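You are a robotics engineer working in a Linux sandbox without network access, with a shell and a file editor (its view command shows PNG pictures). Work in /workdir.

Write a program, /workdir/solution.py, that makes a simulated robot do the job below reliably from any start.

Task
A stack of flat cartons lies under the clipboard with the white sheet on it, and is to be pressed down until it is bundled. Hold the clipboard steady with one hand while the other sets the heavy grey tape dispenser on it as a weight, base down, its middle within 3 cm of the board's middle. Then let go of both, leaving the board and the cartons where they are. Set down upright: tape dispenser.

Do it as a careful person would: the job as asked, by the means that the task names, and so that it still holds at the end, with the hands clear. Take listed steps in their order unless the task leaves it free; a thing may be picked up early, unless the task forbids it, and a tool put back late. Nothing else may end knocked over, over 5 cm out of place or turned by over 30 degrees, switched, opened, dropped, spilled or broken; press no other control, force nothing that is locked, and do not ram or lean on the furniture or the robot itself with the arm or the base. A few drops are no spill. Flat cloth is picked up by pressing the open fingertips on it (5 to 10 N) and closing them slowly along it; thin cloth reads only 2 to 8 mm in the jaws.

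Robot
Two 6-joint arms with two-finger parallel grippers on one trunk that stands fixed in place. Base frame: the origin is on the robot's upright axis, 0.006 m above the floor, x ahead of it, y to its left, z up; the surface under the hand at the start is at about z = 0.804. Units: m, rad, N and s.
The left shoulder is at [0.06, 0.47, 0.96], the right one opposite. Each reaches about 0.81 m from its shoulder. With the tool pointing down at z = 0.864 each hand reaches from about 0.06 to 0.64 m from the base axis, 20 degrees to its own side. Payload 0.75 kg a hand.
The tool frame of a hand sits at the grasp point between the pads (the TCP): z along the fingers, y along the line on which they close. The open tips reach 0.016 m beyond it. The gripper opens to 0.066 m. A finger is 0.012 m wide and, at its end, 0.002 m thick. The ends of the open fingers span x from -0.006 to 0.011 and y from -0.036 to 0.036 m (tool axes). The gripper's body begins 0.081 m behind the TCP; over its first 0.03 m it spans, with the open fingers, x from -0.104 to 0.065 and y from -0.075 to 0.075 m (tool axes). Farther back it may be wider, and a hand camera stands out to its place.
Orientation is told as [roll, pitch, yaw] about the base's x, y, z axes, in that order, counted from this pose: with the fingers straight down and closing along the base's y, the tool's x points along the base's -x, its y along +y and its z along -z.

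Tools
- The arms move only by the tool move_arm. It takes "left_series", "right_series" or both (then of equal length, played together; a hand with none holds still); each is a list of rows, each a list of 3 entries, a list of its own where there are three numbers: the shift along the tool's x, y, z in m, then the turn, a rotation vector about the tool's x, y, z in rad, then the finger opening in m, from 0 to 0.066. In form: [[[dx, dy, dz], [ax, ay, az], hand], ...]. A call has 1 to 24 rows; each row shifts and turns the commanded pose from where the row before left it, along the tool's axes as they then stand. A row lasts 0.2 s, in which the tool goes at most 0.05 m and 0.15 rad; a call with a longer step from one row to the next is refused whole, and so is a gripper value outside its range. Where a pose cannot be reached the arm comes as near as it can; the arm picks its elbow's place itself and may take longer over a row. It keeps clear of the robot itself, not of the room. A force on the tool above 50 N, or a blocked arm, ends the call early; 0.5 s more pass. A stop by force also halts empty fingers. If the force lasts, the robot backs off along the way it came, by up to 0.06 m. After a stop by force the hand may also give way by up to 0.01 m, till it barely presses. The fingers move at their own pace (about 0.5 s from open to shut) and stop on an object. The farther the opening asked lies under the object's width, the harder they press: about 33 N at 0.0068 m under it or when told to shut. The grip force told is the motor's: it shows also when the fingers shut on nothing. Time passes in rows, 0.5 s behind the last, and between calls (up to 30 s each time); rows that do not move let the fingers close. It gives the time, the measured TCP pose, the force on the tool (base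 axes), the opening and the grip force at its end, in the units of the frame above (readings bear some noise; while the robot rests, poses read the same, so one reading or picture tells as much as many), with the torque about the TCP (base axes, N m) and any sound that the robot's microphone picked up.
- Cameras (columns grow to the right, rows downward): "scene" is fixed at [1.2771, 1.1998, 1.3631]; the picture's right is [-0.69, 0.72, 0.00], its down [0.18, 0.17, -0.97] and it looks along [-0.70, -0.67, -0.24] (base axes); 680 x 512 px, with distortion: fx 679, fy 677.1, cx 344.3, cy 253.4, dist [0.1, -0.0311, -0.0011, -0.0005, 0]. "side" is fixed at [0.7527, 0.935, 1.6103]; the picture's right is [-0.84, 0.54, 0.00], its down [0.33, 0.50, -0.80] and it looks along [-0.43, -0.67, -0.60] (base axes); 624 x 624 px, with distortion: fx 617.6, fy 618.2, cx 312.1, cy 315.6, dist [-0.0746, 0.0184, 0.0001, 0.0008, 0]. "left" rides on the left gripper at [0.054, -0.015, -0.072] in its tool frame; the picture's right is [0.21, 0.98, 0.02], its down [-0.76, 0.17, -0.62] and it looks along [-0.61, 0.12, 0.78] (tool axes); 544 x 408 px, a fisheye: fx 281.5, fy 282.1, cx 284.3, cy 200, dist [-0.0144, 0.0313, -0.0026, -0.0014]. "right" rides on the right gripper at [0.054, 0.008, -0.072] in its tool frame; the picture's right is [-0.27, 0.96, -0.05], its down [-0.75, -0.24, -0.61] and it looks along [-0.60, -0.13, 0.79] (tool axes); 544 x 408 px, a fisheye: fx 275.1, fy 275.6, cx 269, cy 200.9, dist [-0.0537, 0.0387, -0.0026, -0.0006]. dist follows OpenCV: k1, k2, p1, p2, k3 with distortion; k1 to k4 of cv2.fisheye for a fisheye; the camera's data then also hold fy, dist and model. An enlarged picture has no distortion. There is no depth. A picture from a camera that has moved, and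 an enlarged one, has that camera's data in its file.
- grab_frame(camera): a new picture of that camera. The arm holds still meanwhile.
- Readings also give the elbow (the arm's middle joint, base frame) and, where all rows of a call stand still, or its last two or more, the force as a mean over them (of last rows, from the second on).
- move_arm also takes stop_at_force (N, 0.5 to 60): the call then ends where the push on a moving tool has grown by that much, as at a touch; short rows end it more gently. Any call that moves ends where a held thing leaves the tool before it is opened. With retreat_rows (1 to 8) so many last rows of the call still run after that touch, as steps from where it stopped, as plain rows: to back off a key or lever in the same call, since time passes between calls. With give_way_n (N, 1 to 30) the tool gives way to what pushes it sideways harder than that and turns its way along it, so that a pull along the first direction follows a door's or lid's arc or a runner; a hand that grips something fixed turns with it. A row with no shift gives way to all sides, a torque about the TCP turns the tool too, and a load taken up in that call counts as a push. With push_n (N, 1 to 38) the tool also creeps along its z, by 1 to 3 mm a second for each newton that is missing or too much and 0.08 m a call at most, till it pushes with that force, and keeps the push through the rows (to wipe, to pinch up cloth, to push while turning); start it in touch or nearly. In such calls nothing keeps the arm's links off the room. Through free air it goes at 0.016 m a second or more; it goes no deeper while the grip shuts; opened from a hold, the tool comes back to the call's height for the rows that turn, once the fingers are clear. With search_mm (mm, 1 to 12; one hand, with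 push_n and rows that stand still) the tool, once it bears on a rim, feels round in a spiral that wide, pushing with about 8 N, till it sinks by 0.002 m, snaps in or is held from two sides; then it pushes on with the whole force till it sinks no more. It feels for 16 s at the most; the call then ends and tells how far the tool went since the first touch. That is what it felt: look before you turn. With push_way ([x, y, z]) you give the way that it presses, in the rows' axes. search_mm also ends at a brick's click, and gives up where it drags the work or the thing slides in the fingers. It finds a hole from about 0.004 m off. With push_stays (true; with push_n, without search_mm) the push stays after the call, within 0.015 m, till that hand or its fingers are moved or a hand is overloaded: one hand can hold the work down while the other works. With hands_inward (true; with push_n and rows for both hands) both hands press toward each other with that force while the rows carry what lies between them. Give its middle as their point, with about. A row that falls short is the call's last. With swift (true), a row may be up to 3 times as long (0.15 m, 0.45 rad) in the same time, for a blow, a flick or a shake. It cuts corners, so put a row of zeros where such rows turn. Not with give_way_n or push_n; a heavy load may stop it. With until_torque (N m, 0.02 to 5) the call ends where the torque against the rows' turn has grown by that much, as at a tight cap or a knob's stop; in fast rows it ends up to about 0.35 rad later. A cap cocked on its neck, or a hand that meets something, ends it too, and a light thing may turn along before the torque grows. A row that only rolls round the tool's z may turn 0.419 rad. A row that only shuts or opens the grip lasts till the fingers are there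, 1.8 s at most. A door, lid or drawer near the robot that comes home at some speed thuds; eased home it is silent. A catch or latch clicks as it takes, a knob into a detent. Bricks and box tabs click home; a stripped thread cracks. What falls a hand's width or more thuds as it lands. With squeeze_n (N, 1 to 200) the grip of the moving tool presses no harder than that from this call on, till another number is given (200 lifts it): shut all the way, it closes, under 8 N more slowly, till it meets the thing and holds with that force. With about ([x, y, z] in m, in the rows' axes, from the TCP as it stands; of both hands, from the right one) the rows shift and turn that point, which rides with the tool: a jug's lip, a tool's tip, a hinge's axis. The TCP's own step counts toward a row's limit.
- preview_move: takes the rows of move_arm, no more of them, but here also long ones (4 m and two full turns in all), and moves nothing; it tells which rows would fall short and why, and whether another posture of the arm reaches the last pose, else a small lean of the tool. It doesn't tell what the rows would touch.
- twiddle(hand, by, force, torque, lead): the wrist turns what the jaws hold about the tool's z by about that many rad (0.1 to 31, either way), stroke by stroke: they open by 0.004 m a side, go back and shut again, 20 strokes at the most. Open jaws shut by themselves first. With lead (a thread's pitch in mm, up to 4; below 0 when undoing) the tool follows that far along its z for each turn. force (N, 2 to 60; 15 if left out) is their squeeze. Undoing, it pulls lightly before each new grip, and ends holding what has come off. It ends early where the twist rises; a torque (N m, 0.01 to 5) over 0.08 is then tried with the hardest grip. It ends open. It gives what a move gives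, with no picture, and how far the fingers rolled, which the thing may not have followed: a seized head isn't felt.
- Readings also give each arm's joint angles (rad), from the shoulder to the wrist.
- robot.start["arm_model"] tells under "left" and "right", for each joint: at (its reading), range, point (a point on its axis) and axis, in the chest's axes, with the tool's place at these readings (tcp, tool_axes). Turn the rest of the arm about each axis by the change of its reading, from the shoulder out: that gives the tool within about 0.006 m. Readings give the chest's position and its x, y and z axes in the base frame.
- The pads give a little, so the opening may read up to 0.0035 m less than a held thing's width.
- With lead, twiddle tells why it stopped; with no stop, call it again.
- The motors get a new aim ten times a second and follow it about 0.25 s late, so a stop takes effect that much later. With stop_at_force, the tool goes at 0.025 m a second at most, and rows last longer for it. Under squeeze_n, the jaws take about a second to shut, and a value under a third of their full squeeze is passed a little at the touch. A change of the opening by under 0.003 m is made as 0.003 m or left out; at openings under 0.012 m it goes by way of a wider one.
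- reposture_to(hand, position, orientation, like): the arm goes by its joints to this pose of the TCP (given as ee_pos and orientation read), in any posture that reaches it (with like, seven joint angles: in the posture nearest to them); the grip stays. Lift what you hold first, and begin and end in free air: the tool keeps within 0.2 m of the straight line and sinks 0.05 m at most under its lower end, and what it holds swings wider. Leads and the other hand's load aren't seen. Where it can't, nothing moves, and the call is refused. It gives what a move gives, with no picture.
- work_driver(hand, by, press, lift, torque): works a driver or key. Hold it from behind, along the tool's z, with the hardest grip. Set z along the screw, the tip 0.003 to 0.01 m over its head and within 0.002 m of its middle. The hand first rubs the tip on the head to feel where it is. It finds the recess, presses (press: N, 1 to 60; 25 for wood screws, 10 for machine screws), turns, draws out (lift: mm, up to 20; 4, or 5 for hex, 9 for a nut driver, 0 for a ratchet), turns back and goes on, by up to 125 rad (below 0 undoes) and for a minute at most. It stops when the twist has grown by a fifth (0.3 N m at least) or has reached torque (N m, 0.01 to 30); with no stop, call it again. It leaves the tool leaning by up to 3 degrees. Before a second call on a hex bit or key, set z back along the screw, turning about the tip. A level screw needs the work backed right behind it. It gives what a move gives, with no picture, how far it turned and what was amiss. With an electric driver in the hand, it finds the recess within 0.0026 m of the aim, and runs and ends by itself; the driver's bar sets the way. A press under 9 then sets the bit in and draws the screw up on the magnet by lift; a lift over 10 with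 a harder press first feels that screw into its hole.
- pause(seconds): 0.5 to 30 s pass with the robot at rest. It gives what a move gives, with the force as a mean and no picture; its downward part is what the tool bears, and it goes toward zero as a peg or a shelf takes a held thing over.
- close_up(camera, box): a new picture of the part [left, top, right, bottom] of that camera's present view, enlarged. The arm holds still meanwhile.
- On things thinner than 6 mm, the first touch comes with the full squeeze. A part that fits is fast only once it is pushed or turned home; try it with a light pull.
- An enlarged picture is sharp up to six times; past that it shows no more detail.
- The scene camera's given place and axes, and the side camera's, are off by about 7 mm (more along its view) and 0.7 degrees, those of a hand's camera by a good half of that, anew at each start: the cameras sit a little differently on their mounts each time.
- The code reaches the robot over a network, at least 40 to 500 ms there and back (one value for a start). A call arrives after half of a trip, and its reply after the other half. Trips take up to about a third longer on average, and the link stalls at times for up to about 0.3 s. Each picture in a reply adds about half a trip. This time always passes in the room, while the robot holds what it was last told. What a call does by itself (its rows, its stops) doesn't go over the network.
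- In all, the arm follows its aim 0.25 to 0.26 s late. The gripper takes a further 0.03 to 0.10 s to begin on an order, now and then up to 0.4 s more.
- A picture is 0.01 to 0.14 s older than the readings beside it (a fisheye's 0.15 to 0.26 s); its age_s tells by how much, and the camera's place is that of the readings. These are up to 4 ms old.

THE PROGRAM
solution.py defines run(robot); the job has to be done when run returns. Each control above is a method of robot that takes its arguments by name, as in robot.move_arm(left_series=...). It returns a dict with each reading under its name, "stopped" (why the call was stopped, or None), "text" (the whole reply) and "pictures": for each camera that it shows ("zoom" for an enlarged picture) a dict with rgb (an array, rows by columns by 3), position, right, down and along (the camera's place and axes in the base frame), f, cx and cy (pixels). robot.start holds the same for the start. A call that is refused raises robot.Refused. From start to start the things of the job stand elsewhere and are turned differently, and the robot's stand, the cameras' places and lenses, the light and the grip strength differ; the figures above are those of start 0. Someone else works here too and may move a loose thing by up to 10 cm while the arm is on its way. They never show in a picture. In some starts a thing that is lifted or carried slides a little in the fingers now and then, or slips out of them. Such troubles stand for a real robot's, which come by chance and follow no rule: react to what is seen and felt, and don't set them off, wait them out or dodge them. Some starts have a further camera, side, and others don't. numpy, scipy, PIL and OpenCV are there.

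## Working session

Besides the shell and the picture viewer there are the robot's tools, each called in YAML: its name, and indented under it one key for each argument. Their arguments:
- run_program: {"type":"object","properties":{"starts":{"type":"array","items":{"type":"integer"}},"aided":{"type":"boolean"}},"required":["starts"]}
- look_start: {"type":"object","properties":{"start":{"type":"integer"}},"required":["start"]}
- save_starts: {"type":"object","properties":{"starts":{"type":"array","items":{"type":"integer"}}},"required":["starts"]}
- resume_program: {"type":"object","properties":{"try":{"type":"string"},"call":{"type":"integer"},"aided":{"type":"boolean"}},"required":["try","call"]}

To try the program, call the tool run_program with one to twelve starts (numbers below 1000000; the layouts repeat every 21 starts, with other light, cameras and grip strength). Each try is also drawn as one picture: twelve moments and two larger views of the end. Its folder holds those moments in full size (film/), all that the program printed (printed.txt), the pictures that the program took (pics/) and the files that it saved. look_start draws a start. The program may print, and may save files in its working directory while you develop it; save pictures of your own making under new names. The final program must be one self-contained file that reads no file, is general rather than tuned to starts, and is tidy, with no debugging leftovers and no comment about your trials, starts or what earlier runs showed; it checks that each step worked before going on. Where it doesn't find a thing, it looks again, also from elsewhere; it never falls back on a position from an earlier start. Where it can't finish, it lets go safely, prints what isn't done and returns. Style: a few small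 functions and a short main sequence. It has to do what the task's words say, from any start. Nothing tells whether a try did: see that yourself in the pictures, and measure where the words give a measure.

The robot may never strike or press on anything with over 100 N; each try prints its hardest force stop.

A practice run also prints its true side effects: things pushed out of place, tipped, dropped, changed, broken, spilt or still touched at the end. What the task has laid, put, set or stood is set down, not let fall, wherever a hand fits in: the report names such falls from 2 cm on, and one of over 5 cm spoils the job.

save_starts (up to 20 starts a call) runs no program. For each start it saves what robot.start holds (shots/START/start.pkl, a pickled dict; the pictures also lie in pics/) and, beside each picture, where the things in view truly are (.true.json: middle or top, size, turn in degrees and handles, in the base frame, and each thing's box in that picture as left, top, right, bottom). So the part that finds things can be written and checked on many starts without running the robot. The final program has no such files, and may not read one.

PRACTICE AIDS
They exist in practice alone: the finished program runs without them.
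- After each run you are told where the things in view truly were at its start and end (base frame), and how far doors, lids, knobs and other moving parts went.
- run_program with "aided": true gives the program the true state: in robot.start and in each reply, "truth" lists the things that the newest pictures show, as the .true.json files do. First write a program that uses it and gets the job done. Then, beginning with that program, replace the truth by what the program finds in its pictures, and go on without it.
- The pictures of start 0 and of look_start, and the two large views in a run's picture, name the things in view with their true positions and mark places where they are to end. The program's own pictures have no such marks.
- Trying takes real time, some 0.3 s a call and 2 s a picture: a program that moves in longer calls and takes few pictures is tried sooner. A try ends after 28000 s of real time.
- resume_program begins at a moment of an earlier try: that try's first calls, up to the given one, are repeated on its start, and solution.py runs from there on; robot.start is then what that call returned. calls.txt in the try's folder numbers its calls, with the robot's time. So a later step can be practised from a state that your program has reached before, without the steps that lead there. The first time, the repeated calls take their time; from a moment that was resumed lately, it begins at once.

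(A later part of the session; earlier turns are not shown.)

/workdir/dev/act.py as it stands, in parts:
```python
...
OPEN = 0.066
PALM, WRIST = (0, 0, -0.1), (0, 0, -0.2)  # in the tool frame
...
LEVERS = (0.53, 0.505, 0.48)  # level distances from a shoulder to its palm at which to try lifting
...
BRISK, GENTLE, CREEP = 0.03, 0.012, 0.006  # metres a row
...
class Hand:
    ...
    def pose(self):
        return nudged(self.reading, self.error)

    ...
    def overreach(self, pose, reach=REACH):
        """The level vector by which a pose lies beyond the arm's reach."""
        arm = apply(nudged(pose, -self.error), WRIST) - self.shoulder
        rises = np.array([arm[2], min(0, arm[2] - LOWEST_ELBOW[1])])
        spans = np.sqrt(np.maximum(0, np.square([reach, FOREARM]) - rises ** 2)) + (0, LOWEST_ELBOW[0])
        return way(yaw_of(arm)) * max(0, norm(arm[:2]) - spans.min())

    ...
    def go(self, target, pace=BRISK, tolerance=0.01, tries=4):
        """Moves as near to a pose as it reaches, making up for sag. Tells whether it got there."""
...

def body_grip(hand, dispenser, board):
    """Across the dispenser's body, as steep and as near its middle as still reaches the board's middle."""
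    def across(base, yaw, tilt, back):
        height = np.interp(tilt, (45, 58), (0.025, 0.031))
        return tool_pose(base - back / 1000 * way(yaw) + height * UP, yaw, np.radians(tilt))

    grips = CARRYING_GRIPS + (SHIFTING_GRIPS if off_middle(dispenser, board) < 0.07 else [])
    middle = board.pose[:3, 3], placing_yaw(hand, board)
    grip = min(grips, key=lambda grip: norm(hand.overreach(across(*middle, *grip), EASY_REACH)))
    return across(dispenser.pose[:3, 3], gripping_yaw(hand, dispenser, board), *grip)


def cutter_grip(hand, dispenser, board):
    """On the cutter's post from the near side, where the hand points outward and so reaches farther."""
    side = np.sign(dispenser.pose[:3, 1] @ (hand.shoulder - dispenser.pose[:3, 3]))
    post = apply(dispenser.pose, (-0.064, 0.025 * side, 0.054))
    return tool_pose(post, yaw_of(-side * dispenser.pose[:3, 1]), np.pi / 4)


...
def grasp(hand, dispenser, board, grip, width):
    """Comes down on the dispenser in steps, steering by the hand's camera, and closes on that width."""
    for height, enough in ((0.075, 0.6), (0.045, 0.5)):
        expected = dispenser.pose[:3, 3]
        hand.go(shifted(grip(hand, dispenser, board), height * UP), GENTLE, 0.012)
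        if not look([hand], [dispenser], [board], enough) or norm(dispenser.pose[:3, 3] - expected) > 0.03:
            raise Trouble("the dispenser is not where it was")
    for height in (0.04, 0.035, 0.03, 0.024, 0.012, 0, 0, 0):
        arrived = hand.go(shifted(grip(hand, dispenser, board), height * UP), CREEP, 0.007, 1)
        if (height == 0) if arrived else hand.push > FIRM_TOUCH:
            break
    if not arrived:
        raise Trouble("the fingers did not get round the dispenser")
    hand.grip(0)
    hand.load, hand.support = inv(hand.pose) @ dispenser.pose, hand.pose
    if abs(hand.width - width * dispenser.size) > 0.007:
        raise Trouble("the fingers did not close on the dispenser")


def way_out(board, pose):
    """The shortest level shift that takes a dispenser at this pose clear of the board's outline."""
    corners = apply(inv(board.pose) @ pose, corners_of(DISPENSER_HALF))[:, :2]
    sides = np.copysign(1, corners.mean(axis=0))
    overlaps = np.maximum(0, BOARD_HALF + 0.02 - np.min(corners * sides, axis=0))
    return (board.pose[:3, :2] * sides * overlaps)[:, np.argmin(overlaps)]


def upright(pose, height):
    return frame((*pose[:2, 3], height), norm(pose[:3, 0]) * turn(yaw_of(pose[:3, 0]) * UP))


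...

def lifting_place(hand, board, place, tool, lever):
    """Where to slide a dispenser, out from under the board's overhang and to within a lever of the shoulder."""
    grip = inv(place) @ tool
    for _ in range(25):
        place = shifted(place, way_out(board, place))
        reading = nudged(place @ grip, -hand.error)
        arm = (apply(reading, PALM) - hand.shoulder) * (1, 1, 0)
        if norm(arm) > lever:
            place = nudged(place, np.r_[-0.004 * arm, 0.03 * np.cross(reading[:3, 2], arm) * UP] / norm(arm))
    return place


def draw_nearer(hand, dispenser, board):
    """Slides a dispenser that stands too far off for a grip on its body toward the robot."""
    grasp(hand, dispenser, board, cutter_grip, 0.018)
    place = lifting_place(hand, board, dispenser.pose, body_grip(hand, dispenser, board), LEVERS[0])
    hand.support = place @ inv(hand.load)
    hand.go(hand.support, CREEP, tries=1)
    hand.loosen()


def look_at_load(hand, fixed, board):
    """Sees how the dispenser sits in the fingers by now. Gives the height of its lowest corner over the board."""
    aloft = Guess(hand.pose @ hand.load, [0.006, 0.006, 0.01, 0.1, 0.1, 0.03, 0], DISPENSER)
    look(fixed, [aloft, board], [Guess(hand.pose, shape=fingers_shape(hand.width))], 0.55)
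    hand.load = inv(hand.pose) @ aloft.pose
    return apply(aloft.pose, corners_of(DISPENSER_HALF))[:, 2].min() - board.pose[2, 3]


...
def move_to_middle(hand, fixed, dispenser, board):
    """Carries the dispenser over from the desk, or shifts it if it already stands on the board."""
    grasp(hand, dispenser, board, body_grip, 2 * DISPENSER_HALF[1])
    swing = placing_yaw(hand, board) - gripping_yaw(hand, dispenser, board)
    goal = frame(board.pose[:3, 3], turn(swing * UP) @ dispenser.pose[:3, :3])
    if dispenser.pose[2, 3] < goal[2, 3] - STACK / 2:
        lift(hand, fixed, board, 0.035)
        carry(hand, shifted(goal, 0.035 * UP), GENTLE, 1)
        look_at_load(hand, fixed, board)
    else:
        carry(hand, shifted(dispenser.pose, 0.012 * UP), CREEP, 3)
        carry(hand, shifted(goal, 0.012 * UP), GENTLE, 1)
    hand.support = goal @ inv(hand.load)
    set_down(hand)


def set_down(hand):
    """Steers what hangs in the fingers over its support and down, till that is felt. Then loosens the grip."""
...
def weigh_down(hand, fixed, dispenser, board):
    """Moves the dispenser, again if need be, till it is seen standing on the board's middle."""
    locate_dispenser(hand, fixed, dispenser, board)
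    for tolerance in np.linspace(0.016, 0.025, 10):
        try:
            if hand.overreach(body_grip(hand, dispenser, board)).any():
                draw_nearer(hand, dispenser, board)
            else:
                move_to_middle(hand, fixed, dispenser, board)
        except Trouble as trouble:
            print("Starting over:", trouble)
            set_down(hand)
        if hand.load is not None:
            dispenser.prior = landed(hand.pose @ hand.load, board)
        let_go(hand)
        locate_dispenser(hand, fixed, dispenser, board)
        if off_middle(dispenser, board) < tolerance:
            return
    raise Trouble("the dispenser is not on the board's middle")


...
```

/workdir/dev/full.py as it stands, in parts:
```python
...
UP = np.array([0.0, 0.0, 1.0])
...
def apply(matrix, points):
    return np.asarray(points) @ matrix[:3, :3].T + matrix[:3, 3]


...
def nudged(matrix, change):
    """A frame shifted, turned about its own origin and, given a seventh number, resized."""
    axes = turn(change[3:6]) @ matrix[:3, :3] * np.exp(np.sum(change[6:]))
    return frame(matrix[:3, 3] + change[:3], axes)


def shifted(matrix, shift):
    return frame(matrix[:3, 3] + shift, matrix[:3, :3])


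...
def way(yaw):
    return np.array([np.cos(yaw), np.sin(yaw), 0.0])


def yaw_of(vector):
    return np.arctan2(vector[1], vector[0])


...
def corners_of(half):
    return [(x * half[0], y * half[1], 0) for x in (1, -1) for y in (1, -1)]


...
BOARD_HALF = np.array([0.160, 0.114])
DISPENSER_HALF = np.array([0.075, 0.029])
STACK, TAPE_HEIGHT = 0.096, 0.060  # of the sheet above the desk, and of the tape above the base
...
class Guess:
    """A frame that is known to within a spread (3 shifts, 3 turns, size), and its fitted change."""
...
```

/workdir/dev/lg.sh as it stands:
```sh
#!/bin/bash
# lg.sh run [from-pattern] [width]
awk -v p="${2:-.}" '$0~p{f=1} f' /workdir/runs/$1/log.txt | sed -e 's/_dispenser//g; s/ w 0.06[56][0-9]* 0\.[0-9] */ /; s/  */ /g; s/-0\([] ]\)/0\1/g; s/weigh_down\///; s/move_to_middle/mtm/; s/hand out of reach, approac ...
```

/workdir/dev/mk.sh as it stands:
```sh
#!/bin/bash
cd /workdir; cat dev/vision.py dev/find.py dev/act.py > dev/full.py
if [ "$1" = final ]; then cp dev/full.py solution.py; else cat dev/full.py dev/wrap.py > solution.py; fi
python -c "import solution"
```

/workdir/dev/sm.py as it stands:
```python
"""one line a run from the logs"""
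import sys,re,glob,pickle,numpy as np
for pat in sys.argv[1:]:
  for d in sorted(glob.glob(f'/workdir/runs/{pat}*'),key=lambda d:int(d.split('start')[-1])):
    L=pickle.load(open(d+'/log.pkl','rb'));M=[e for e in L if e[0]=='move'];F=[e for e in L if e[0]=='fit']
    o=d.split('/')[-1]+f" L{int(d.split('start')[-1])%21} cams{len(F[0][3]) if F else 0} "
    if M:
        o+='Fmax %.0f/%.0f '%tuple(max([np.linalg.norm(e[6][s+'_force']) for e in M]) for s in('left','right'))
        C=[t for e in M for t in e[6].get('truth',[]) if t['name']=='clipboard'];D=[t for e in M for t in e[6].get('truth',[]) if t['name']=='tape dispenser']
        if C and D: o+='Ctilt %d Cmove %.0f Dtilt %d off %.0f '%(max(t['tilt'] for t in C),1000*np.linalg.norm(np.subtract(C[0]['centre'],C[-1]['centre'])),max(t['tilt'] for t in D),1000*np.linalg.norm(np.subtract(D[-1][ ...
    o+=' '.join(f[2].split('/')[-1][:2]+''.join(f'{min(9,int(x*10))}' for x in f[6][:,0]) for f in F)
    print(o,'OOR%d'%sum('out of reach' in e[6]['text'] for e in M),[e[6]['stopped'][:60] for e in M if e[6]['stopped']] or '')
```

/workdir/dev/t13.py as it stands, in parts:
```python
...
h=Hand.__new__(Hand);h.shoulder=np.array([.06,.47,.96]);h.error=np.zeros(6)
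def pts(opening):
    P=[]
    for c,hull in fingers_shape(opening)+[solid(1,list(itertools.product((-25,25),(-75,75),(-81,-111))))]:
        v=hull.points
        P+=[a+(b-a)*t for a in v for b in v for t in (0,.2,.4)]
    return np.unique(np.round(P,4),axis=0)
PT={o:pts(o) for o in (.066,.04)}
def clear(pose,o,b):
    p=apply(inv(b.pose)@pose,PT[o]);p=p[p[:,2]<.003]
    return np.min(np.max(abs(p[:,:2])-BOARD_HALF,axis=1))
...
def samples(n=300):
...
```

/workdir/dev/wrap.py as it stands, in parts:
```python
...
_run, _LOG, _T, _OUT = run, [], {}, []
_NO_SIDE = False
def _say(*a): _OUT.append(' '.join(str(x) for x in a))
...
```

```bash
cd /workdir && python - <<'E'
s=open('dev/act.py').read()
def rep(a,b):
    global s
    assert s.count(a)==1,a
    s=s.replace(a,b)
rep('''yaw_of(-side * dispenser.pose[:3, 1]), np.pi / 4)''','''yaw_of(dispenser.pose[:3, :2] @ (0.27, -side)), np.pi / 4)''')
rep('''def body_grip(''','''def on_desk(dispenser, board):
    return dispenser.pose[2, 3] < board.pose[2, 3] - STACK / 2


def body_grip(''')
rep('''    if dispenser.pose[2, 3] < goal[2, 3] - STACK / 2:
''','''    if on_desk(dispenser, board):
''')
rep('''    for height in (0.04, 0.035,''','''    hand.opening = min(OPEN, width + 0.028)
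    for height in (0.04, 0.035,''')
rep('''        try:
            if hand.overreach(body_grip(hand, dispenser, board)).any():
''','''        covered = on_desk(dispenser, board) and norm(way_out(board, dispenser.pose)) > DISPENSER_HALF[0]
        try:
            if covered or hand.overreach(body_grip(hand, dispenser, board)).any():
''')
rep('''"""Slides a dispenser that stands too far off for a grip on its body toward the robot."""''','''"""Slides a dispenser whose middle is out of reach, or under the board, toward the robot."""''')
open('dev/act.py','w').write(s)
E
dev/mk.sh; cd dev; cat > t14.py <<'E'
from t13 import *
PT[.046]=pts(.046)
R=[]
for s,b,d in samples(200):
    ok=lambda g,o:(not h.overreach(g).any()) and clear(g,o,b)>.003
    g=body_grip(h,d,b)
    draw=norm(way_out(b,d.pose))>.075 or h.overreach(g).any()
    good=ok(cutter_grip(h,d,b),.046) if draw else ok(g,.066)
    p=lifting_place(h,b,d.pose,g,.53);d2=Guess(p);g2=body_grip(h,d2,b)
    R.append([draw,draw and not good,not draw and not good,norm(p[:3,3]-d.pose[:3,3])>.1,not ok(g2,.066),draw and not ok(cutter_grip(h,d2,b),.046),draw and np.allclose(p,d.pose),h.overreach(shifted(g2,.135*UP)).any()])
print('draw, drawbad, bodybad, long drag, bad after, cutter bad after, no drag, lifted oor',np.mean(R,0))
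E
python t14.py
```

```text
draw, drawbad, bodybad, long drag, bad after, cutter bad after, no drag, lifted oor [0.259 0.009 0.023 0.044 0.061 0.012 0.    0.042]
```

resume_program:
  try: "016_start38"
  call: 206
  aided: true

```text
start 38: the program ran to its end; ended at 762 s after 126 calls; force stops 0; side effects: none; picture: runs/020_start38/film.png
truly, at the start (base frame, m): tape dispenser middle [0.587, 0.156, 0.831], turned -102.0 degrees; clipboard middle [0.539, -0.061, 0.897], turned -177.0 degrees; puzzle box middle [0.539, -0.061, 0.83], turned -177.0 degrees; coiled handset cord middle [0.468, 0.539, 0.808]; computer mouse middle [0.558, -0.35, 0.812], turned -109.0 degrees; left mouse button middle [0.586, -0.344, 0.816], slid to -0.0 (shut 0.0, open 0.001); mouse wheel middle [0.584, -0.359, 0.817], turned to 0.0 degrees (shut 0.0, open 360.0); right mouse button middle [0.576, -0.373, 0.816], slid to -0.0 (shut 0.0, open 0.001); stereo disc lid middle [0.586, 0.988, 0.889], turned to -0.0 degrees (shut 0.0, open 100.0); music disc middle [0.586, 0.997, 0.878], turned -147.0 degrees; telephone handset middle [0.668, 0.571, 0.852], turned -87.0 degrees; keyboard esc key middle [0.243, -0.435, 0.725], slid to -0.0 (shut 0.0, open 0.004); blue screen cloth middle [0.365, 0.388, 0.797], its own corners [[0.444, 0.476, 0.798], [0.283, 0.466, 0.797], [0.292, 0.307, 0.797], [0.451, 0.316, 0.797]], 100% lying open; keyboard tick key middle [0.217, -0.435, 0.724], slid to -0.0 (shut 0.0, open 0.004); telephone redial key middle [0.62, 0.5, 0.831], slid to -0.0 (shut 0.0, open 0.002)
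truly, at the end (base frame, m): tape dispenser middle [0.51, -0.044, 0.93], turned -49.0 degrees; clipboard middle [0.507, -0.046, 0.897], turned -164.0 degrees; computer mouse middle [0.558, -0.35, 0.812], turned -109.0 degrees; left mouse button middle [0.586, -0.344, 0.816], slid to -0.0 (shut 0.0, open 0.001); mouse wheel middle [0.584, -0.359, 0.817], turned to 0.0 degrees (shut 0.0, open 360.0); right mouse button middle [0.576, -0.373, 0.816], slid to -0.0 (shut 0.0, open 0.001); puzzle box middle [0.538, -0.062, 0.83], turned -177.0 degrees; second binder clip lever middle [0.511, -0.478, 0.819], turned to -0.0 degrees (shut 0.0, open 38.0); binder clip middle [0.51, -0.472, 0.808], turned 9.0 degrees; black dish middle [0.532, -0.476, 0.816], turned -177.0 degrees; first binder clip lever middle [0.554, -0.474, 0.819], turned to -0.0 degrees (shut 0.0, open 38.0); binder clip middle [0.555, -0.48, 0.808], turned -169.0 degrees; keyboard esc key middle [0.243, -0.435, 0.725], slid to -0.0 (shut 0.0, open 0.004); keyboard tick key middle [0.217, -0.435, 0.724], slid to -0.0 (shut 0.0, open 0.004); keyboard f one key middle [0.243, -0.475, 0.725], slid to -0.0 (shut 0.0, open 0.004); keyboard one key middle [0.217, -0.455, 0.724], slid to -0.0 (shut 0.0, open 0.004)
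truly, parts that move: left mouse button slides from 0 (shut) to 1 (open) mm: -0 at the start, -0 to -0 on the way, -0 at the end; mouse wheel turns from 0 (shut) to 360 (open) degrees: 0 at the start, 0 to 0 on the way, 0 at the end; right mouse button slides from 0 (shut) to 1 (open) mm: -0 at the start, -0 to -0 on the way, -0 at the end; stereo disc lid turns from 0 (shut) to 100 (open) degrees: -0 at the start, -0 to -0 on the way, -0 at the end; keyboard esc key slides from 0 (shut) to 4 (open) mm: -0 at the start, -0 to -0 on the way, -0 at the end; keyboard tick key slides from 0 (shut) to 4 (open) mm: -0 at the start, -0 to -0 on the way, -0 at the end; telephone redial key slides from 0 (shut) to 2 (open) mm: -0 at the start, -0 to -0 on the way, -0 at the end; second binder clip lever turns from 0 (shut) to 38 (open) degrees: -0 at the start, -0 to -0 on the way, -0 at the end
Done: the dispenser stands 3 mm from the board's middle.
```

```bash
cd /workdir && dev/lg.sh 020_start38 'draw_nearer' 200 | grep  'draw_nearer\|lift/carry' | tail -16; python dev/sm.py 020; cd dev; cat > t15.py <<'E'
from t13 import *
for s,b,d in samples(40):
    g=body_grip(h,d,b)
    draw=norm(way_out(b,d.pose))>.075 or h.overreach(g).any()
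    p=lifting_place(h,b,d.pose,g,.53);d2=Guess(p);g2=body_grip(h,d2,b)
    o=[]
    if not draw and clear(g,.066,b)<.003: o.append('bodybad %.3f wo %.3f'%(clear(g,.066,b),norm(way_out(b,d.pose))))
    if h.overreach(g2).any(): o.append('after oor %.3f'%norm(h.overreach(g2)))
    if clear(g2,.066,b)<.003: o.append('after unclear')
    if h.overreach(shifted(g2,.135*UP)).any(): o.append('lifted oor %.3f'%norm(h.overreach(shifted(g2,.135*UP))))
    if o: print(s,d.pose[:3,3],'%.0f'%np.degrees(yaw_of(d.pose[:3,0])),p[:2,3],'%.0f'%np.degrees(yaw_of(p[:3,0])),'tilt %.0f'%np.degrees(np.arccos(-g[2,2])),o)
E
python t15.py | awk 'NR%2==0' | head -40
```

```text
58 617s l draw_nearer/grasp by [-6 -8 -13] at [590.2 228.5 909.5] miss[1.4 -0.2 12.1][-0.4 -1.4 0.0] lag [0 2 -17] F [10 -7 0] 
59 619s l draw_nearer/grasp by [-1 0 -12] at [588.0 227.3 907.3] miss[-0.8 -1.4 9.9][-0.6 -0.7 -0.1] lag [-1 0 -7] F [-1 0 2] 
 FIT 60 draw_nearer/grasp [0.79] views [-0.0 -0.0 2.1][1.1 0.8 0.0] things [620.0 163.9 795.8]y-86.5 t0.0 s1.048 
61 622s l draw_nearer/grasp by [2 2 -17] at [588.1 227.6 897.0] miss[-1.5 -1.7 4.7][0.0 -0.2 -0.1] lag [-2 -2 -2] F [1 -2 6] w 0.0459 0.1 
62 624s l draw_nearer/grasp by [2 2 -10] at [589.4 229.7 887.0] miss[-0.2 0.4 -0.3][0.1 -0.1 -0.1] lag [-3 -1 -3] F [-1 0 6] w 0.0459 0.0 
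63 625s l draw_nearer/grasp by [0 0 -5] at [588.8 229.6 879.1] miss[-0.8 0.3 -3.2][-0.2 0.5 0.2] lag [-3 -1 -6] F [-11 7 3] w 0.0459 0.0 
64 626s l draw_nearer/grasp by [1 0 -3] at [591.2 229.9 878.8] miss[1.6 0.6 2.5][0.0 -0.3 -0.0] lag [-2 0 -3] F [2 -2 5] w 0.0459 0.1 
65 628s l draw_nearer/grasp by [-2 -1 -14] at [590.7 230.7 865.6] miss[1.1 1.4 1.3][-0.0 -0.4 0.3] lag [-1 1 -2] F [1 0 6] w 0.0459 0.0 
66 630s l draw_nearer/grasp by [-1 -1 -13] at [589.5 230.0 851.7] miss[-0.1 0.7 -0.6][0.3 0.1 0.1] lag [-1 2 -3] F [-1 0 5] w 0.0459 0.2 
67 631s l draw_nearer/grasp/grip by [0 0 0] at [591.4 233.9 851.4] lag [1 6 -3] F [-4 5 7] w 0.0182 22.7 T[633 163 831] y-86.0 t0
69 640s l draw_nearer by [-34 45 0] at [556.7 257.5 853.9] miss[-0.6 -21.6 2.5][-0.5 -0.3 -3.6] lag [0 -16 -1] F [16 -14 2] w 0.0174 21.0 T[612 196 837] y-75.0 t13
70 642s l draw_nearer/loosen/grip by [0 0 0] at [557.3 257.4 854.8] lag [0 -16 -1] F [3 0 1] w 0.0314 0.0 ["left : row 1 (row 1: the arm can't take that pose from this posture; short by 0.0 m and 0.05
90 688s l igh_down/mtm/lift/carry by [-3 58 3] at [602.7 243.9 823.5] miss[-3.2 -23.2 -2.8][-1.0 -0.2 -3.4] lag [-10 -30 -4] F [18 -16 4] w 0.0608 22.7 T[618 235 831] y-60.0 t0
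91 690s l igh_down/mtm/lift/carry by [3 23 3] at [604.5 268.1 822.6] miss[-1.4 1.0 -3.7][-0.5 1.5 1.3] lag [-11 -29 -8] F [9 -14 2] w 0.0616 23.6 T[620 257 831] y-58.0 t0
93 699s l igh_down/mtm/lift/carry by [1 -1 136] at [608.4 296.2 918.8] miss[2.5 29.1 -40.1][2.2 3.8 2.4] lag [-9 0 -48] F [2 -1 -16] w 0.0616 23.6 T[623 285 927] y-57.0 t0 C[507 -45 898] y-164.0 t1
94 702s l igh_down/mtm/lift/carry by [-3 -29 40] at [607.4 270.3 956.5] miss[1.5 3.2 -2.4][-0.0 0.0 0.3] lag [-7 3 -51] F [6 -1 -15] w 0.0616 23.1 T[621 259 965] y-59.0 t4
020_start38 L17 cams8 Fmax 37/16 Ctilt 1 Cmove 1 Dtilt 33 off 4 su99999999 pi999 pi9 lo8 gr8 gr7 lo8 gr8 gr7 lo8 gr8 gr8 lo78 lo78 lo8 7 OOR1 
2 [0.372 0.093 0.695] -88 [0.338 0.093] -88 tilt 35 ['bodybad -0.012 wo 0.034', 'after unclear']
2 [0.403 0.11  0.695] -101 [0.331 0.111] -101 tilt 35 ['bodybad -0.002 wo 0.072']
5 [0.406 0.063 0.713] -111 [0.356 0.068] -111 tilt 50 ['bodybad -0.020 wo 0.050', 'after unclear']
6 [0.642 0.222 0.707] -91 [0.681 0.257] -72 tilt 30 ['after oor 0.021', 'lifted oor 0.018']
6 [0.635 0.245 0.707] -84 [0.687 0.278] -65 tilt 30 ['after oor 0.013', 'lifted oor 0.010']
12 [0.356 0.091 0.813] -118 [0.332 0.091] -118 tilt 45 ['bodybad -0.027 wo 0.024', 'after unclear']
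12 [0.405 0.075 0.813] -114 [0.336 0.077] -114 tilt 45 ['bodybad -0.054 wo 0.069', 'after unclear']
16 [0.723 0.147 0.787] -84 [0.772 0.167] -58 tilt 50 ['after oor 0.060', 'lifted oor 0.072']
16 [0.752 0.142 0.787] -93 [0.767 0.165] -64 tilt 50 ['after oor 0.068', 'lifted oor 0.080']
16 [0.669 0.117 0.787] -78 [0.772 0.137] -55 tilt 50 ['after oor 0.062', 'lifted oor 0.074']
16 [0.74  0.184 0.787] -103 [0.746 0.206] -72 tilt 50 ['after oor 0.059', 'lifted oor 0.071']
16 [0.657 0.11  0.787] -102 [0.756 0.13 ] -72 tilt 50 ['after oor 0.085', 'lifted oor 0.096']
16 [0.758 0.185 0.787] -95 [0.739 0.209] -66 tilt 50 ['after oor 0.035', 'lifted oor 0.046']
17 [0.68  0.171 0.793] -102 [0.711 0.207] -72 tilt 50 ['after oor 0.022', 'lifted oor 0.035']
17 [0.634 0.106 0.793] -114 [0.701 0.15 ] -82 tilt 50 ['after oor 0.051', 'lifted oor 0.064']
17 [0.656 0.137 0.793] -102 [0.712 0.178] -72 tilt 50 ['after oor 0.029', 'lifted oor 0.043']
19 [0.689 0.127 0.72 ] -102 [0.706 0.157] -74 tilt 45 ['after oor 0.058', 'lifted oor 0.045']
19 [0.644 0.085 0.72 ] -96 [0.708 0.119] -70 tilt 45 ['after oor 0.063', 'lifted oor 0.050']
19 [0.647 0.11  0.72 ] -104 [0.704 0.141] -76 tilt 45 ['after oor 0.064', 'lifted oor 0.050']
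19 [0.672 0.103 0.72 ] -113 [0.695 0.135] -84 tilt 45 ['after oor 0.075', 'lifted oor 0.062']
```

```bash
cd /workdir && dev/lg.sh 020_start38 'draw_nearer/grasp/grip' 230 | head -8;  dev/lg.sh 020_start38 '^69 ' 330 | head -4; ls runs/020_start38/film
```

```text
42 574s l draw_nearer/grasp/grip by [0 0 0] at [613.5 207.6 852.5] lag [0 4 -3] F [1 0 5] w 0.0182 22.7 T[650 136 831] y-89.0 t0 C[506 -45 898] y-164.0 t1
44 582s l draw_nearer by [-49 45 0] at [561.1 228.7 851.1] miss[-3.0 -23.6 -1.4][-0.5 -0.3 -3.4] lag [-3 -20 -5] F [14 -17 1] w 0.0174 22.9 T[606 162 842] y-86.0 t33
45 584s l draw_nearer/loosen/grip by [0 0 0] at [561.8 247.0 846.5] lag [-2 -2 -9] F [5 -3 0] w 0.0314 0.0 T[632 164 831] y-86.0 t0 C[507 -45 898] y-164.0 t1
46 587s l let_go by [0 0 100] at [560.8 248.4 925.4] miss[-1.0 1.4 -21.1][1.1 1.9 0.0] lag [-3 0 -31] F [2 0 -9] w 0.0314 0.1 
47 589s l let_go by [1 -1 21] at [562.0 247.5 946.8] miss[0.2 0.5 0.3][-0.0 0.4 -0.0] lag [-3 0 -30] F [4 -3 -7] w 0.0314 0.0 
48 590s l let_go/grip by [0 0 0] at [561.8 247.7 947.7] lag [-3 0 -29] F [4 -4 -7] 
50 597s l locate by [3 7 8] at [567.1 253.1 979.3] miss[1.8 -1.8 23.5][-3.0 -0.5 0.9] lag [-1 -1 -6] F [-24 9 -6] 
51 598s l locate by [-2 2 -24] at [566.5 257.1 959.1] miss[1.2 2.2 3.3][-0.4 -0.1 -0.1] lag [0 1 -3] F [2 0 6] 
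69 640s l draw_nearer by [-34 45 0] at [556.7 257.5 853.9] miss[-0.6 -21.6 2.5][-0.5 -0.3 -3.6] lag [0 -16 -1] F [16 -14 2] w 0.0174 21.0 T[612 196 837] y-75.0 t13
70 642s l draw_nearer/loosen/grip by [0 0 0] at [557.3 257.4 854.8] lag [0 -16 -1] F [3 0 1] w 0.0314 0.0 ["left : row 1 (row 1: the arm can't take that pose from this posture; short by 0.0 m and 0.052 rad)"] T[621 199 831] y-75.0 t0
71 645s l let_go by [0 0 100] at [551.1 274.9 926.7] miss[-6.2 17.5 -28.1][1.2 1.7 -0.6] lag [-6 2 -29] F [3 -2 -9] w 0.0314 0.1 
72 647s l let_go by [6 -18 28] at [556.9 259.5 953.8] miss[-0.4 2.1 -1.0][-0.2 0.2 0.1] lag [-6 4 -30] F [2 -1 -10] w 0.0314 0.1 
00_464s.png
01_466s.png
02_468s.png
03_492s.png
04_519s.png
05_550s.png
06_580s.png
07_611s.png
08_645s.png
09_717s.png
10_755s.png
11_762s.png
```

```bash
cd /workdir && python - <<'E'
s=open('dev/act.py').read()
def rep(a,b):
    global s
    assert s.count(a)==1,a
    s=s.replace(a,b)
def cut(a,b,new):
    global s
    i=s.index(a); j=s.index(b); s=s[:i]+new+s[j:]
cut('def way_out','def upright','''def way_out(board, pose):
    """The shift along the board that takes a dispenser at this pose, with fingers beside it, clear of the outline."""
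    corners = apply(inv(board.pose) @ pose, corners_of(DISPENSER_HALF))[:, :2]
    sides = np.copysign(1, corners.mean(axis=0))
    overlaps = BOARD_HALF + (0.02, 0.045) - np.min(corners * sides, axis=0)
    return board.pose[:3, 0] * sides[0] * overlaps[0] * np.all(overlaps > 0)


''')
cut('def lifting_place','def look_at_load','''def lifting_place(hand, board, place, tool, lever):
    """Where to tow a dispenser, out from under the board's overhang and to within a lever of the shoulder."""
    grip = inv(place) @ tool
    for _ in range(25):
        place = shifted(place, way_out(board, place) / 5)
        reading = nudged(place @ grip, -hand.error)
        arm = apply(reading, PALM) - hand.shoulder
        if norm(arm[:2]) > lever:
            step = -0.004 * way(yaw_of(arm))
            place = nudged(place, np.r_[step, np.cross(step, way(yaw_of(reading[:3, 2]))) / DISPENSER_HALF[0]])
    return place


def draw_nearer(hand, dispenser, board):
    """Tows a dispenser whose middle cannot be gripped. Its near end is raised so that it cannot trip over."""
    grasp(hand, dispenser, board, cutter_grip, 0.018)
    place = lifting_place(hand, board, dispenser.pose, body_grip(hand, dispenser, board), LEVERS[0])
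    hand.go(shifted(hand.support, 0.02 * UP), CREEP, 0.006, 5)
    hand.go(shifted(place @ inv(hand.load), 0.02 * UP), CREEP, tries=1)
    hand.support = place @ inv(hand.load)
    set_down(hand)


''')
open('dev/act.py','w').write(s)
E
dev/mk.sh; cd dev; python t14.py; python t15.py | head -20
```

```text
draw, drawbad, bodybad, long drag, bad after, cutter bad after, no drag, lifted oor [0.292 0.01  0.    0.078 0.    0.    0.    0.   ]
```

resume_program:
  try: "016_start38"
  call: 206
  aided: true

```text
start 38: the program ran to its end; ended at 816 s after 151 calls; force stops 0; side effects: none; picture: runs/021_start38/film.png
truly, at the start (base frame, m): tape dispenser middle [0.587, 0.156, 0.831], turned -102.0 degrees; clipboard middle [0.539, -0.061, 0.897], turned -177.0 degrees; puzzle box middle [0.539, -0.061, 0.83], turned -177.0 degrees; coiled handset cord middle [0.468, 0.539, 0.808]; computer mouse middle [0.558, -0.35, 0.812], turned -109.0 degrees; left mouse button middle [0.586, -0.344, 0.816], slid to -0.0 (shut 0.0, open 0.001); mouse wheel middle [0.584, -0.359, 0.817], turned to 0.0 degrees (shut 0.0, open 360.0); right mouse button middle [0.576, -0.373, 0.816], slid to -0.0 (shut 0.0, open 0.001); stereo disc lid middle [0.586, 0.988, 0.889], turned to -0.0 degrees (shut 0.0, open 100.0); music disc middle [0.586, 0.997, 0.878], turned -147.0 degrees; telephone handset middle [0.668, 0.571, 0.852], turned -87.0 degrees; keyboard esc key middle [0.243, -0.435, 0.725], slid to -0.0 (shut 0.0, open 0.004); blue screen cloth middle [0.365, 0.388, 0.797], its own corners [[0.444, 0.476, 0.798], [0.283, 0.466, 0.797], [0.292, 0.307, 0.797], [0.451, 0.316, 0.797]], 100% lying open; keyboard tick key middle [0.217, -0.435,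 0.724], slid to -0.0 (shut 0.0, open 0.004); telephone redial key middle [0.62, 0.5, 0.831], slid to -0.0 (shut 0.0, open 0.002)
truly, at the end (base frame, m): tape dispenser middle [0.51, -0.042, 0.93], turned -49.0 degrees; clipboard middle [0.507, -0.046, 0.897], turned -164.0 degrees; computer mouse middle [0.558, -0.35, 0.812], turned -109.0 degrees; left mouse button middle [0.586, -0.344, 0.816], slid to -0.0 (shut 0.0, open 0.001); mouse wheel middle [0.584, -0.359, 0.817], turned to 0.0 degrees (shut 0.0, open 360.0); right mouse button middle [0.576, -0.373, 0.816], slid to -0.0 (shut 0.0, open 0.001); puzzle box middle [0.538, -0.062, 0.83], turned -177.0 degrees; second binder clip lever middle [0.511, -0.478, 0.819], turned to -0.0 degrees (shut 0.0, open 38.0); binder clip middle [0.51, -0.472, 0.808], turned 9.0 degrees; black dish middle [0.532, -0.476, 0.816], turned -177.0 degrees; first binder clip lever middle [0.554, -0.474, 0.819], turned to -0.0 degrees (shut 0.0, open 38.0); binder clip middle [0.555, -0.48, 0.808], turned -169.0 degrees; keyboard esc key middle [0.243, -0.435, 0.725], slid to -0.0 (shut 0.0, open 0.004); keyboard tick key middle [0.217, -0.435, 0.724], slid to -0.0 (shut 0.0, open 0.004); keyboard f one key middle [0.243, -0.475, 0.725], slid to -0.0 (shut 0.0, open 0.004); keyboard one key middle [0.217, -0.455, 0.724], slid to -0.0 (shut 0.0, open 0.004)
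truly, parts that move: left mouse button slides from 0 (shut) to 1 (open) mm: -0 at the start, -0 to -0 on the way, -0 at the end; mouse wheel turns from 0 (shut) to 360 (open) degrees: 0 at the start, 0 to 0 on the way, 0 at the end; right mouse button slides from 0 (shut) to 1 (open) mm: -0 at the start, -0 to -0 on the way, -0 at the end; stereo disc lid turns from 0 (shut) to 100 (open) degrees: -0 at the start, -0 to -0 on the way, -0 at the end; keyboard esc key slides from 0 (shut) to 4 (open) mm: -0 at the start, -0 to -0 on the way, -0 at the end; keyboard tick key slides from 0 (shut) to 4 (open) mm: -0 at the start, -0 to -0 on the way, -0 at the end; telephone redial key slides from 0 (shut) to 2 (open) mm: -0 at the start, -0 to -0 on the way, -0 at the end; second binder clip lever turns from 0 (shut) to 38 (open) degrees: -0 at the start, -0 to -0 on the way, -0 at the end
Starting over: stopped in row 8 (left hand): the held thing left the tool; the commanded pose is now the measured one
Starting over: stopped in row 22 (left hand): the held thing left the tool; the commanded pose is now the measured one
Starting over: stopped in row 23 (left hand): the held thing left the tool; the commanded pose is now the measured one
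Done: the dispenser stands 6 mm from the board's middle.
```

```bash
cd /workdir && dev/lg.sh 021_start38 'draw_nearer' 260 | grep  'draw_nearer by\|grasp/grip\|lift/carry\|nearer/set\| set_down' | sed 's/stopped in row//;s/(left hand)//' | head -36; python dev/sm.py 021
```

```text
49 590s l draw_nearer/grasp/grip by [0 0 0] at [615.0 207.1 853.1] lag [0 6 -5] F [-2 2 7] w 0.0185 22.6 T[650 136 831] y-89.0 t0
50 592s l draw_nearer by [0 0 20] at [614.3 207.6 853.6] miss[-0.7 0.5 -19.5][0.4 1.1 -0.3] lag [-1 6 -24] F [7 -1 -7] w 0.0185 22.5 T[649 136 831] y-90.0 t0
51 594s l draw_nearer by [1 -1 19] at [610.7 208.1 853.9] miss[-4.3 1.0 -19.2][0.8 2.0 0.3] lag [-5 7 -44] F [9 -4 -13] w 0.0185 23.1 T[645 137 831] y-89.0 t0
52 596s l draw_nearer by [4 -1 19] at [611.9 206.4 865.7] miss[-3.1 -0.7 -7.4][1.3 0.6 -0.4] lag [-8 7 -51] F [7 -4 -14] w 0.0185 23.0 T[645 135 838] y-91.0 t5
53 598s l draw_nearer by [3 1 7] at [614.3 205.6 871.9] miss[-0.7 -1.5 -1.2][0.4 0.1 -0.3] lag [-9 5 -52] F [3 -2 -16] w 0.0185 23.2 T[644 135 842] y-92.0 t8
55 606s l draw_nearer by [-86 116 1] at [541.4 306.7 903.5] miss[13.1 -14.7 30.4][-0.7 -2.9 -1.7] lag [0 0 0] F [-5 2 -1] w 0.0 18.3  8 : the held thing left the tool;  T[585 249 831] y-82.0 t0 C[506 -46 897] y-164.0 t0
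73 645s l igh_down/mtm/grasp/grip by [0 0 0] at [572.1 261.1 819.4] lag [1 -3 7] F [-4 2 8] w 0.0605 22.8 T[584 249 831] y-82.0 t0
74 647s l igh_down/mtm/lift/carry by [-6 7 3] at [568.3 262.4 819.6] miss[2.1 -6.1 -2.8][-0.8 -0.5 -0.6] lag [3 -9 4] F [23 -8 0] w 0.0608 23.1 T[581 251 831] y-80.0 t0
75 649s l igh_down/mtm/lift/carry by [-2 6 3] at [565.2 264.8 819.6] miss[-1.0 -3.7 -2.8][-0.1 -0.2 -0.4] lag [2 -13 2] F [20 -9 -3] w 0.0608 22.5 T[578 253 831] y-80.0 t0
76 654s l igh_down/mtm/lift/carry by [1 4 135] at [559.1 280.8 884.3] miss[-7.1 12.3 -70.7][1.7 3.0 0.6] lag [0 0 0] F [6 -2 -1] w 0.0196 23.3  22 : the held thing left the tool;  T[568 270 833] y-78.0 t3
77 658s l set_down by [6 -16 -7] at [565.6 272.1 882.3] lag [0 7 5] F [-16 7 5] w 0.0196 23.0 T[577 262 831] y-79.0 t0 C[506 -45 897] y-164.0 t0
78 659s l set_down by [0 -7 -7] at [567.6 269.6 882.1] lag [3 12 12] F [-19 12 11] w 0.0196 23.1 T[579 260 831] y-79.0 t0
79 660s l set_down by [-2 -5 -7] at [570.1 267.8 881.5] lag [8 15 18] F [-2 12 17] w 0.0196 23.6 T[581 258 831] y-79.0 t0
80 663s l set_down/loosen/grip by [0 0 0] at [569.9 267.9 881.8] lag [7 15 19] F [-5 0 1] w 0.0336 0.0 
97 698s l igh_down/mtm/grasp/grip by [0 0 0] at [567.2 271.7 818.2] lag [0 -1 8] F [-14 5 6] w 0.0605 22.5 T[579 258 831] y-79.0 t0
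98 704s l igh_down/mtm/lift/carry by [0 0 136] at [562.7 274.0 882.1] miss[-4.5 2.3 -71.7][0.6 2.7 0.2] lag [0 0 0] F [-4 -1 0] w 0.0199 22.6  23 : the held thing left the tool;  T[573 262 832] y-77.0 t1
99 707s l set_down by [4 -2 -7] at [566.5 274.2 882.8] lag [-1 3 8] F [6 5 11] w 0.0199 23.0 T[575 262 833] y-77.0 t3
100 708s l set_down by [1 -3 -7] at [570.9 274.8 885.0] lag [3 6 17] F [-4 8 17] w 0.0199 23.0 T[578 262 835] y-77.0 t7
101 711s l set_down/loosen/grip by [0 0 0] at [571.3 274.8 885.7] lag [3 6 18] F [3 -1 1] w 0.0342 1.7 T[575 261 832] y-77.0 t2
118 746s l igh_down/mtm/grasp/grip by [0 0 0] at [561.6 274.6 824.2] lag [1 -2 12] F [-13 3 10] w 0.0605 23.0 
120 755s l igh_down/mtm/lift/carry by [0 0 136] at [556.3 278.4 917.1] miss[-5.3 3.8 -42.7][1.3 3.7 0.1] lag [-4 1 -30] F [6 -2 -16] w 0.0605 23.0 T[568 264 924] y-77.0 t4
121 758s l igh_down/mtm/lift/carry by [5 -4 43] at [564.4 275.6 960.3] miss[2.8 1.0 0.5][0.2 0.3 0.1] lag [-1 2 -30] F [2 -1 -16] w 0.0605 22.7 T[576 262 968] y-77.0 t1
021_start38 L17 cams10 Fmax 31/16 Ctilt 0 Cmove 1 Dtilt 8 off 5 su0099999999 pi999 pi9 lo7 gr8 gr7 lo9 gr9 gr8 lo9 gr9 gr8 lo9 gr8 gr6 lo68 lo88 lo7 7 OOR0 ['stopped in row 8 (left hand): the held thing left the tool; ', 'stopped in row 22 (left hand): the held thing left the tool;', 'stopped in row 23 (left hand): the held thing left the tool;']
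```

```bash
cd /workdir && python - <<'E'
s=open('dev/act.py').read()
a='''    place = lifting_place(hand, board, dispenser.pose, body_grip(hand, dispenser, board), LEVERS[0])
    hand.go(shifted(hand.support, 0.02 * UP), CREEP, 0.006, 5)
    hand.go(shifted(place @ inv(hand.load), 0.02 * UP), CREEP, tries=1)
    hand.support = place @ inv(hand.load)
'''
b='''    hand.go(shifted(hand.support, 0.02 * UP), CREEP, 0.006, 5)
    place = lifting_place(hand, board, dispenser.pose, body_grip(hand, dispenser, board), LEVERS[0])
    hand.support = place @ inv(hand.load)
    hand.go(hand.support, CREEP, tries=1)
'''
assert a in s
open('dev/act.py','w').write(s.replace(a,b))
E
sed -i 's/^_NO_SIDE = False/_NO_SIDE = True/' dev/wrap.py; dev/mk.sh
```

```text
(no output)
```

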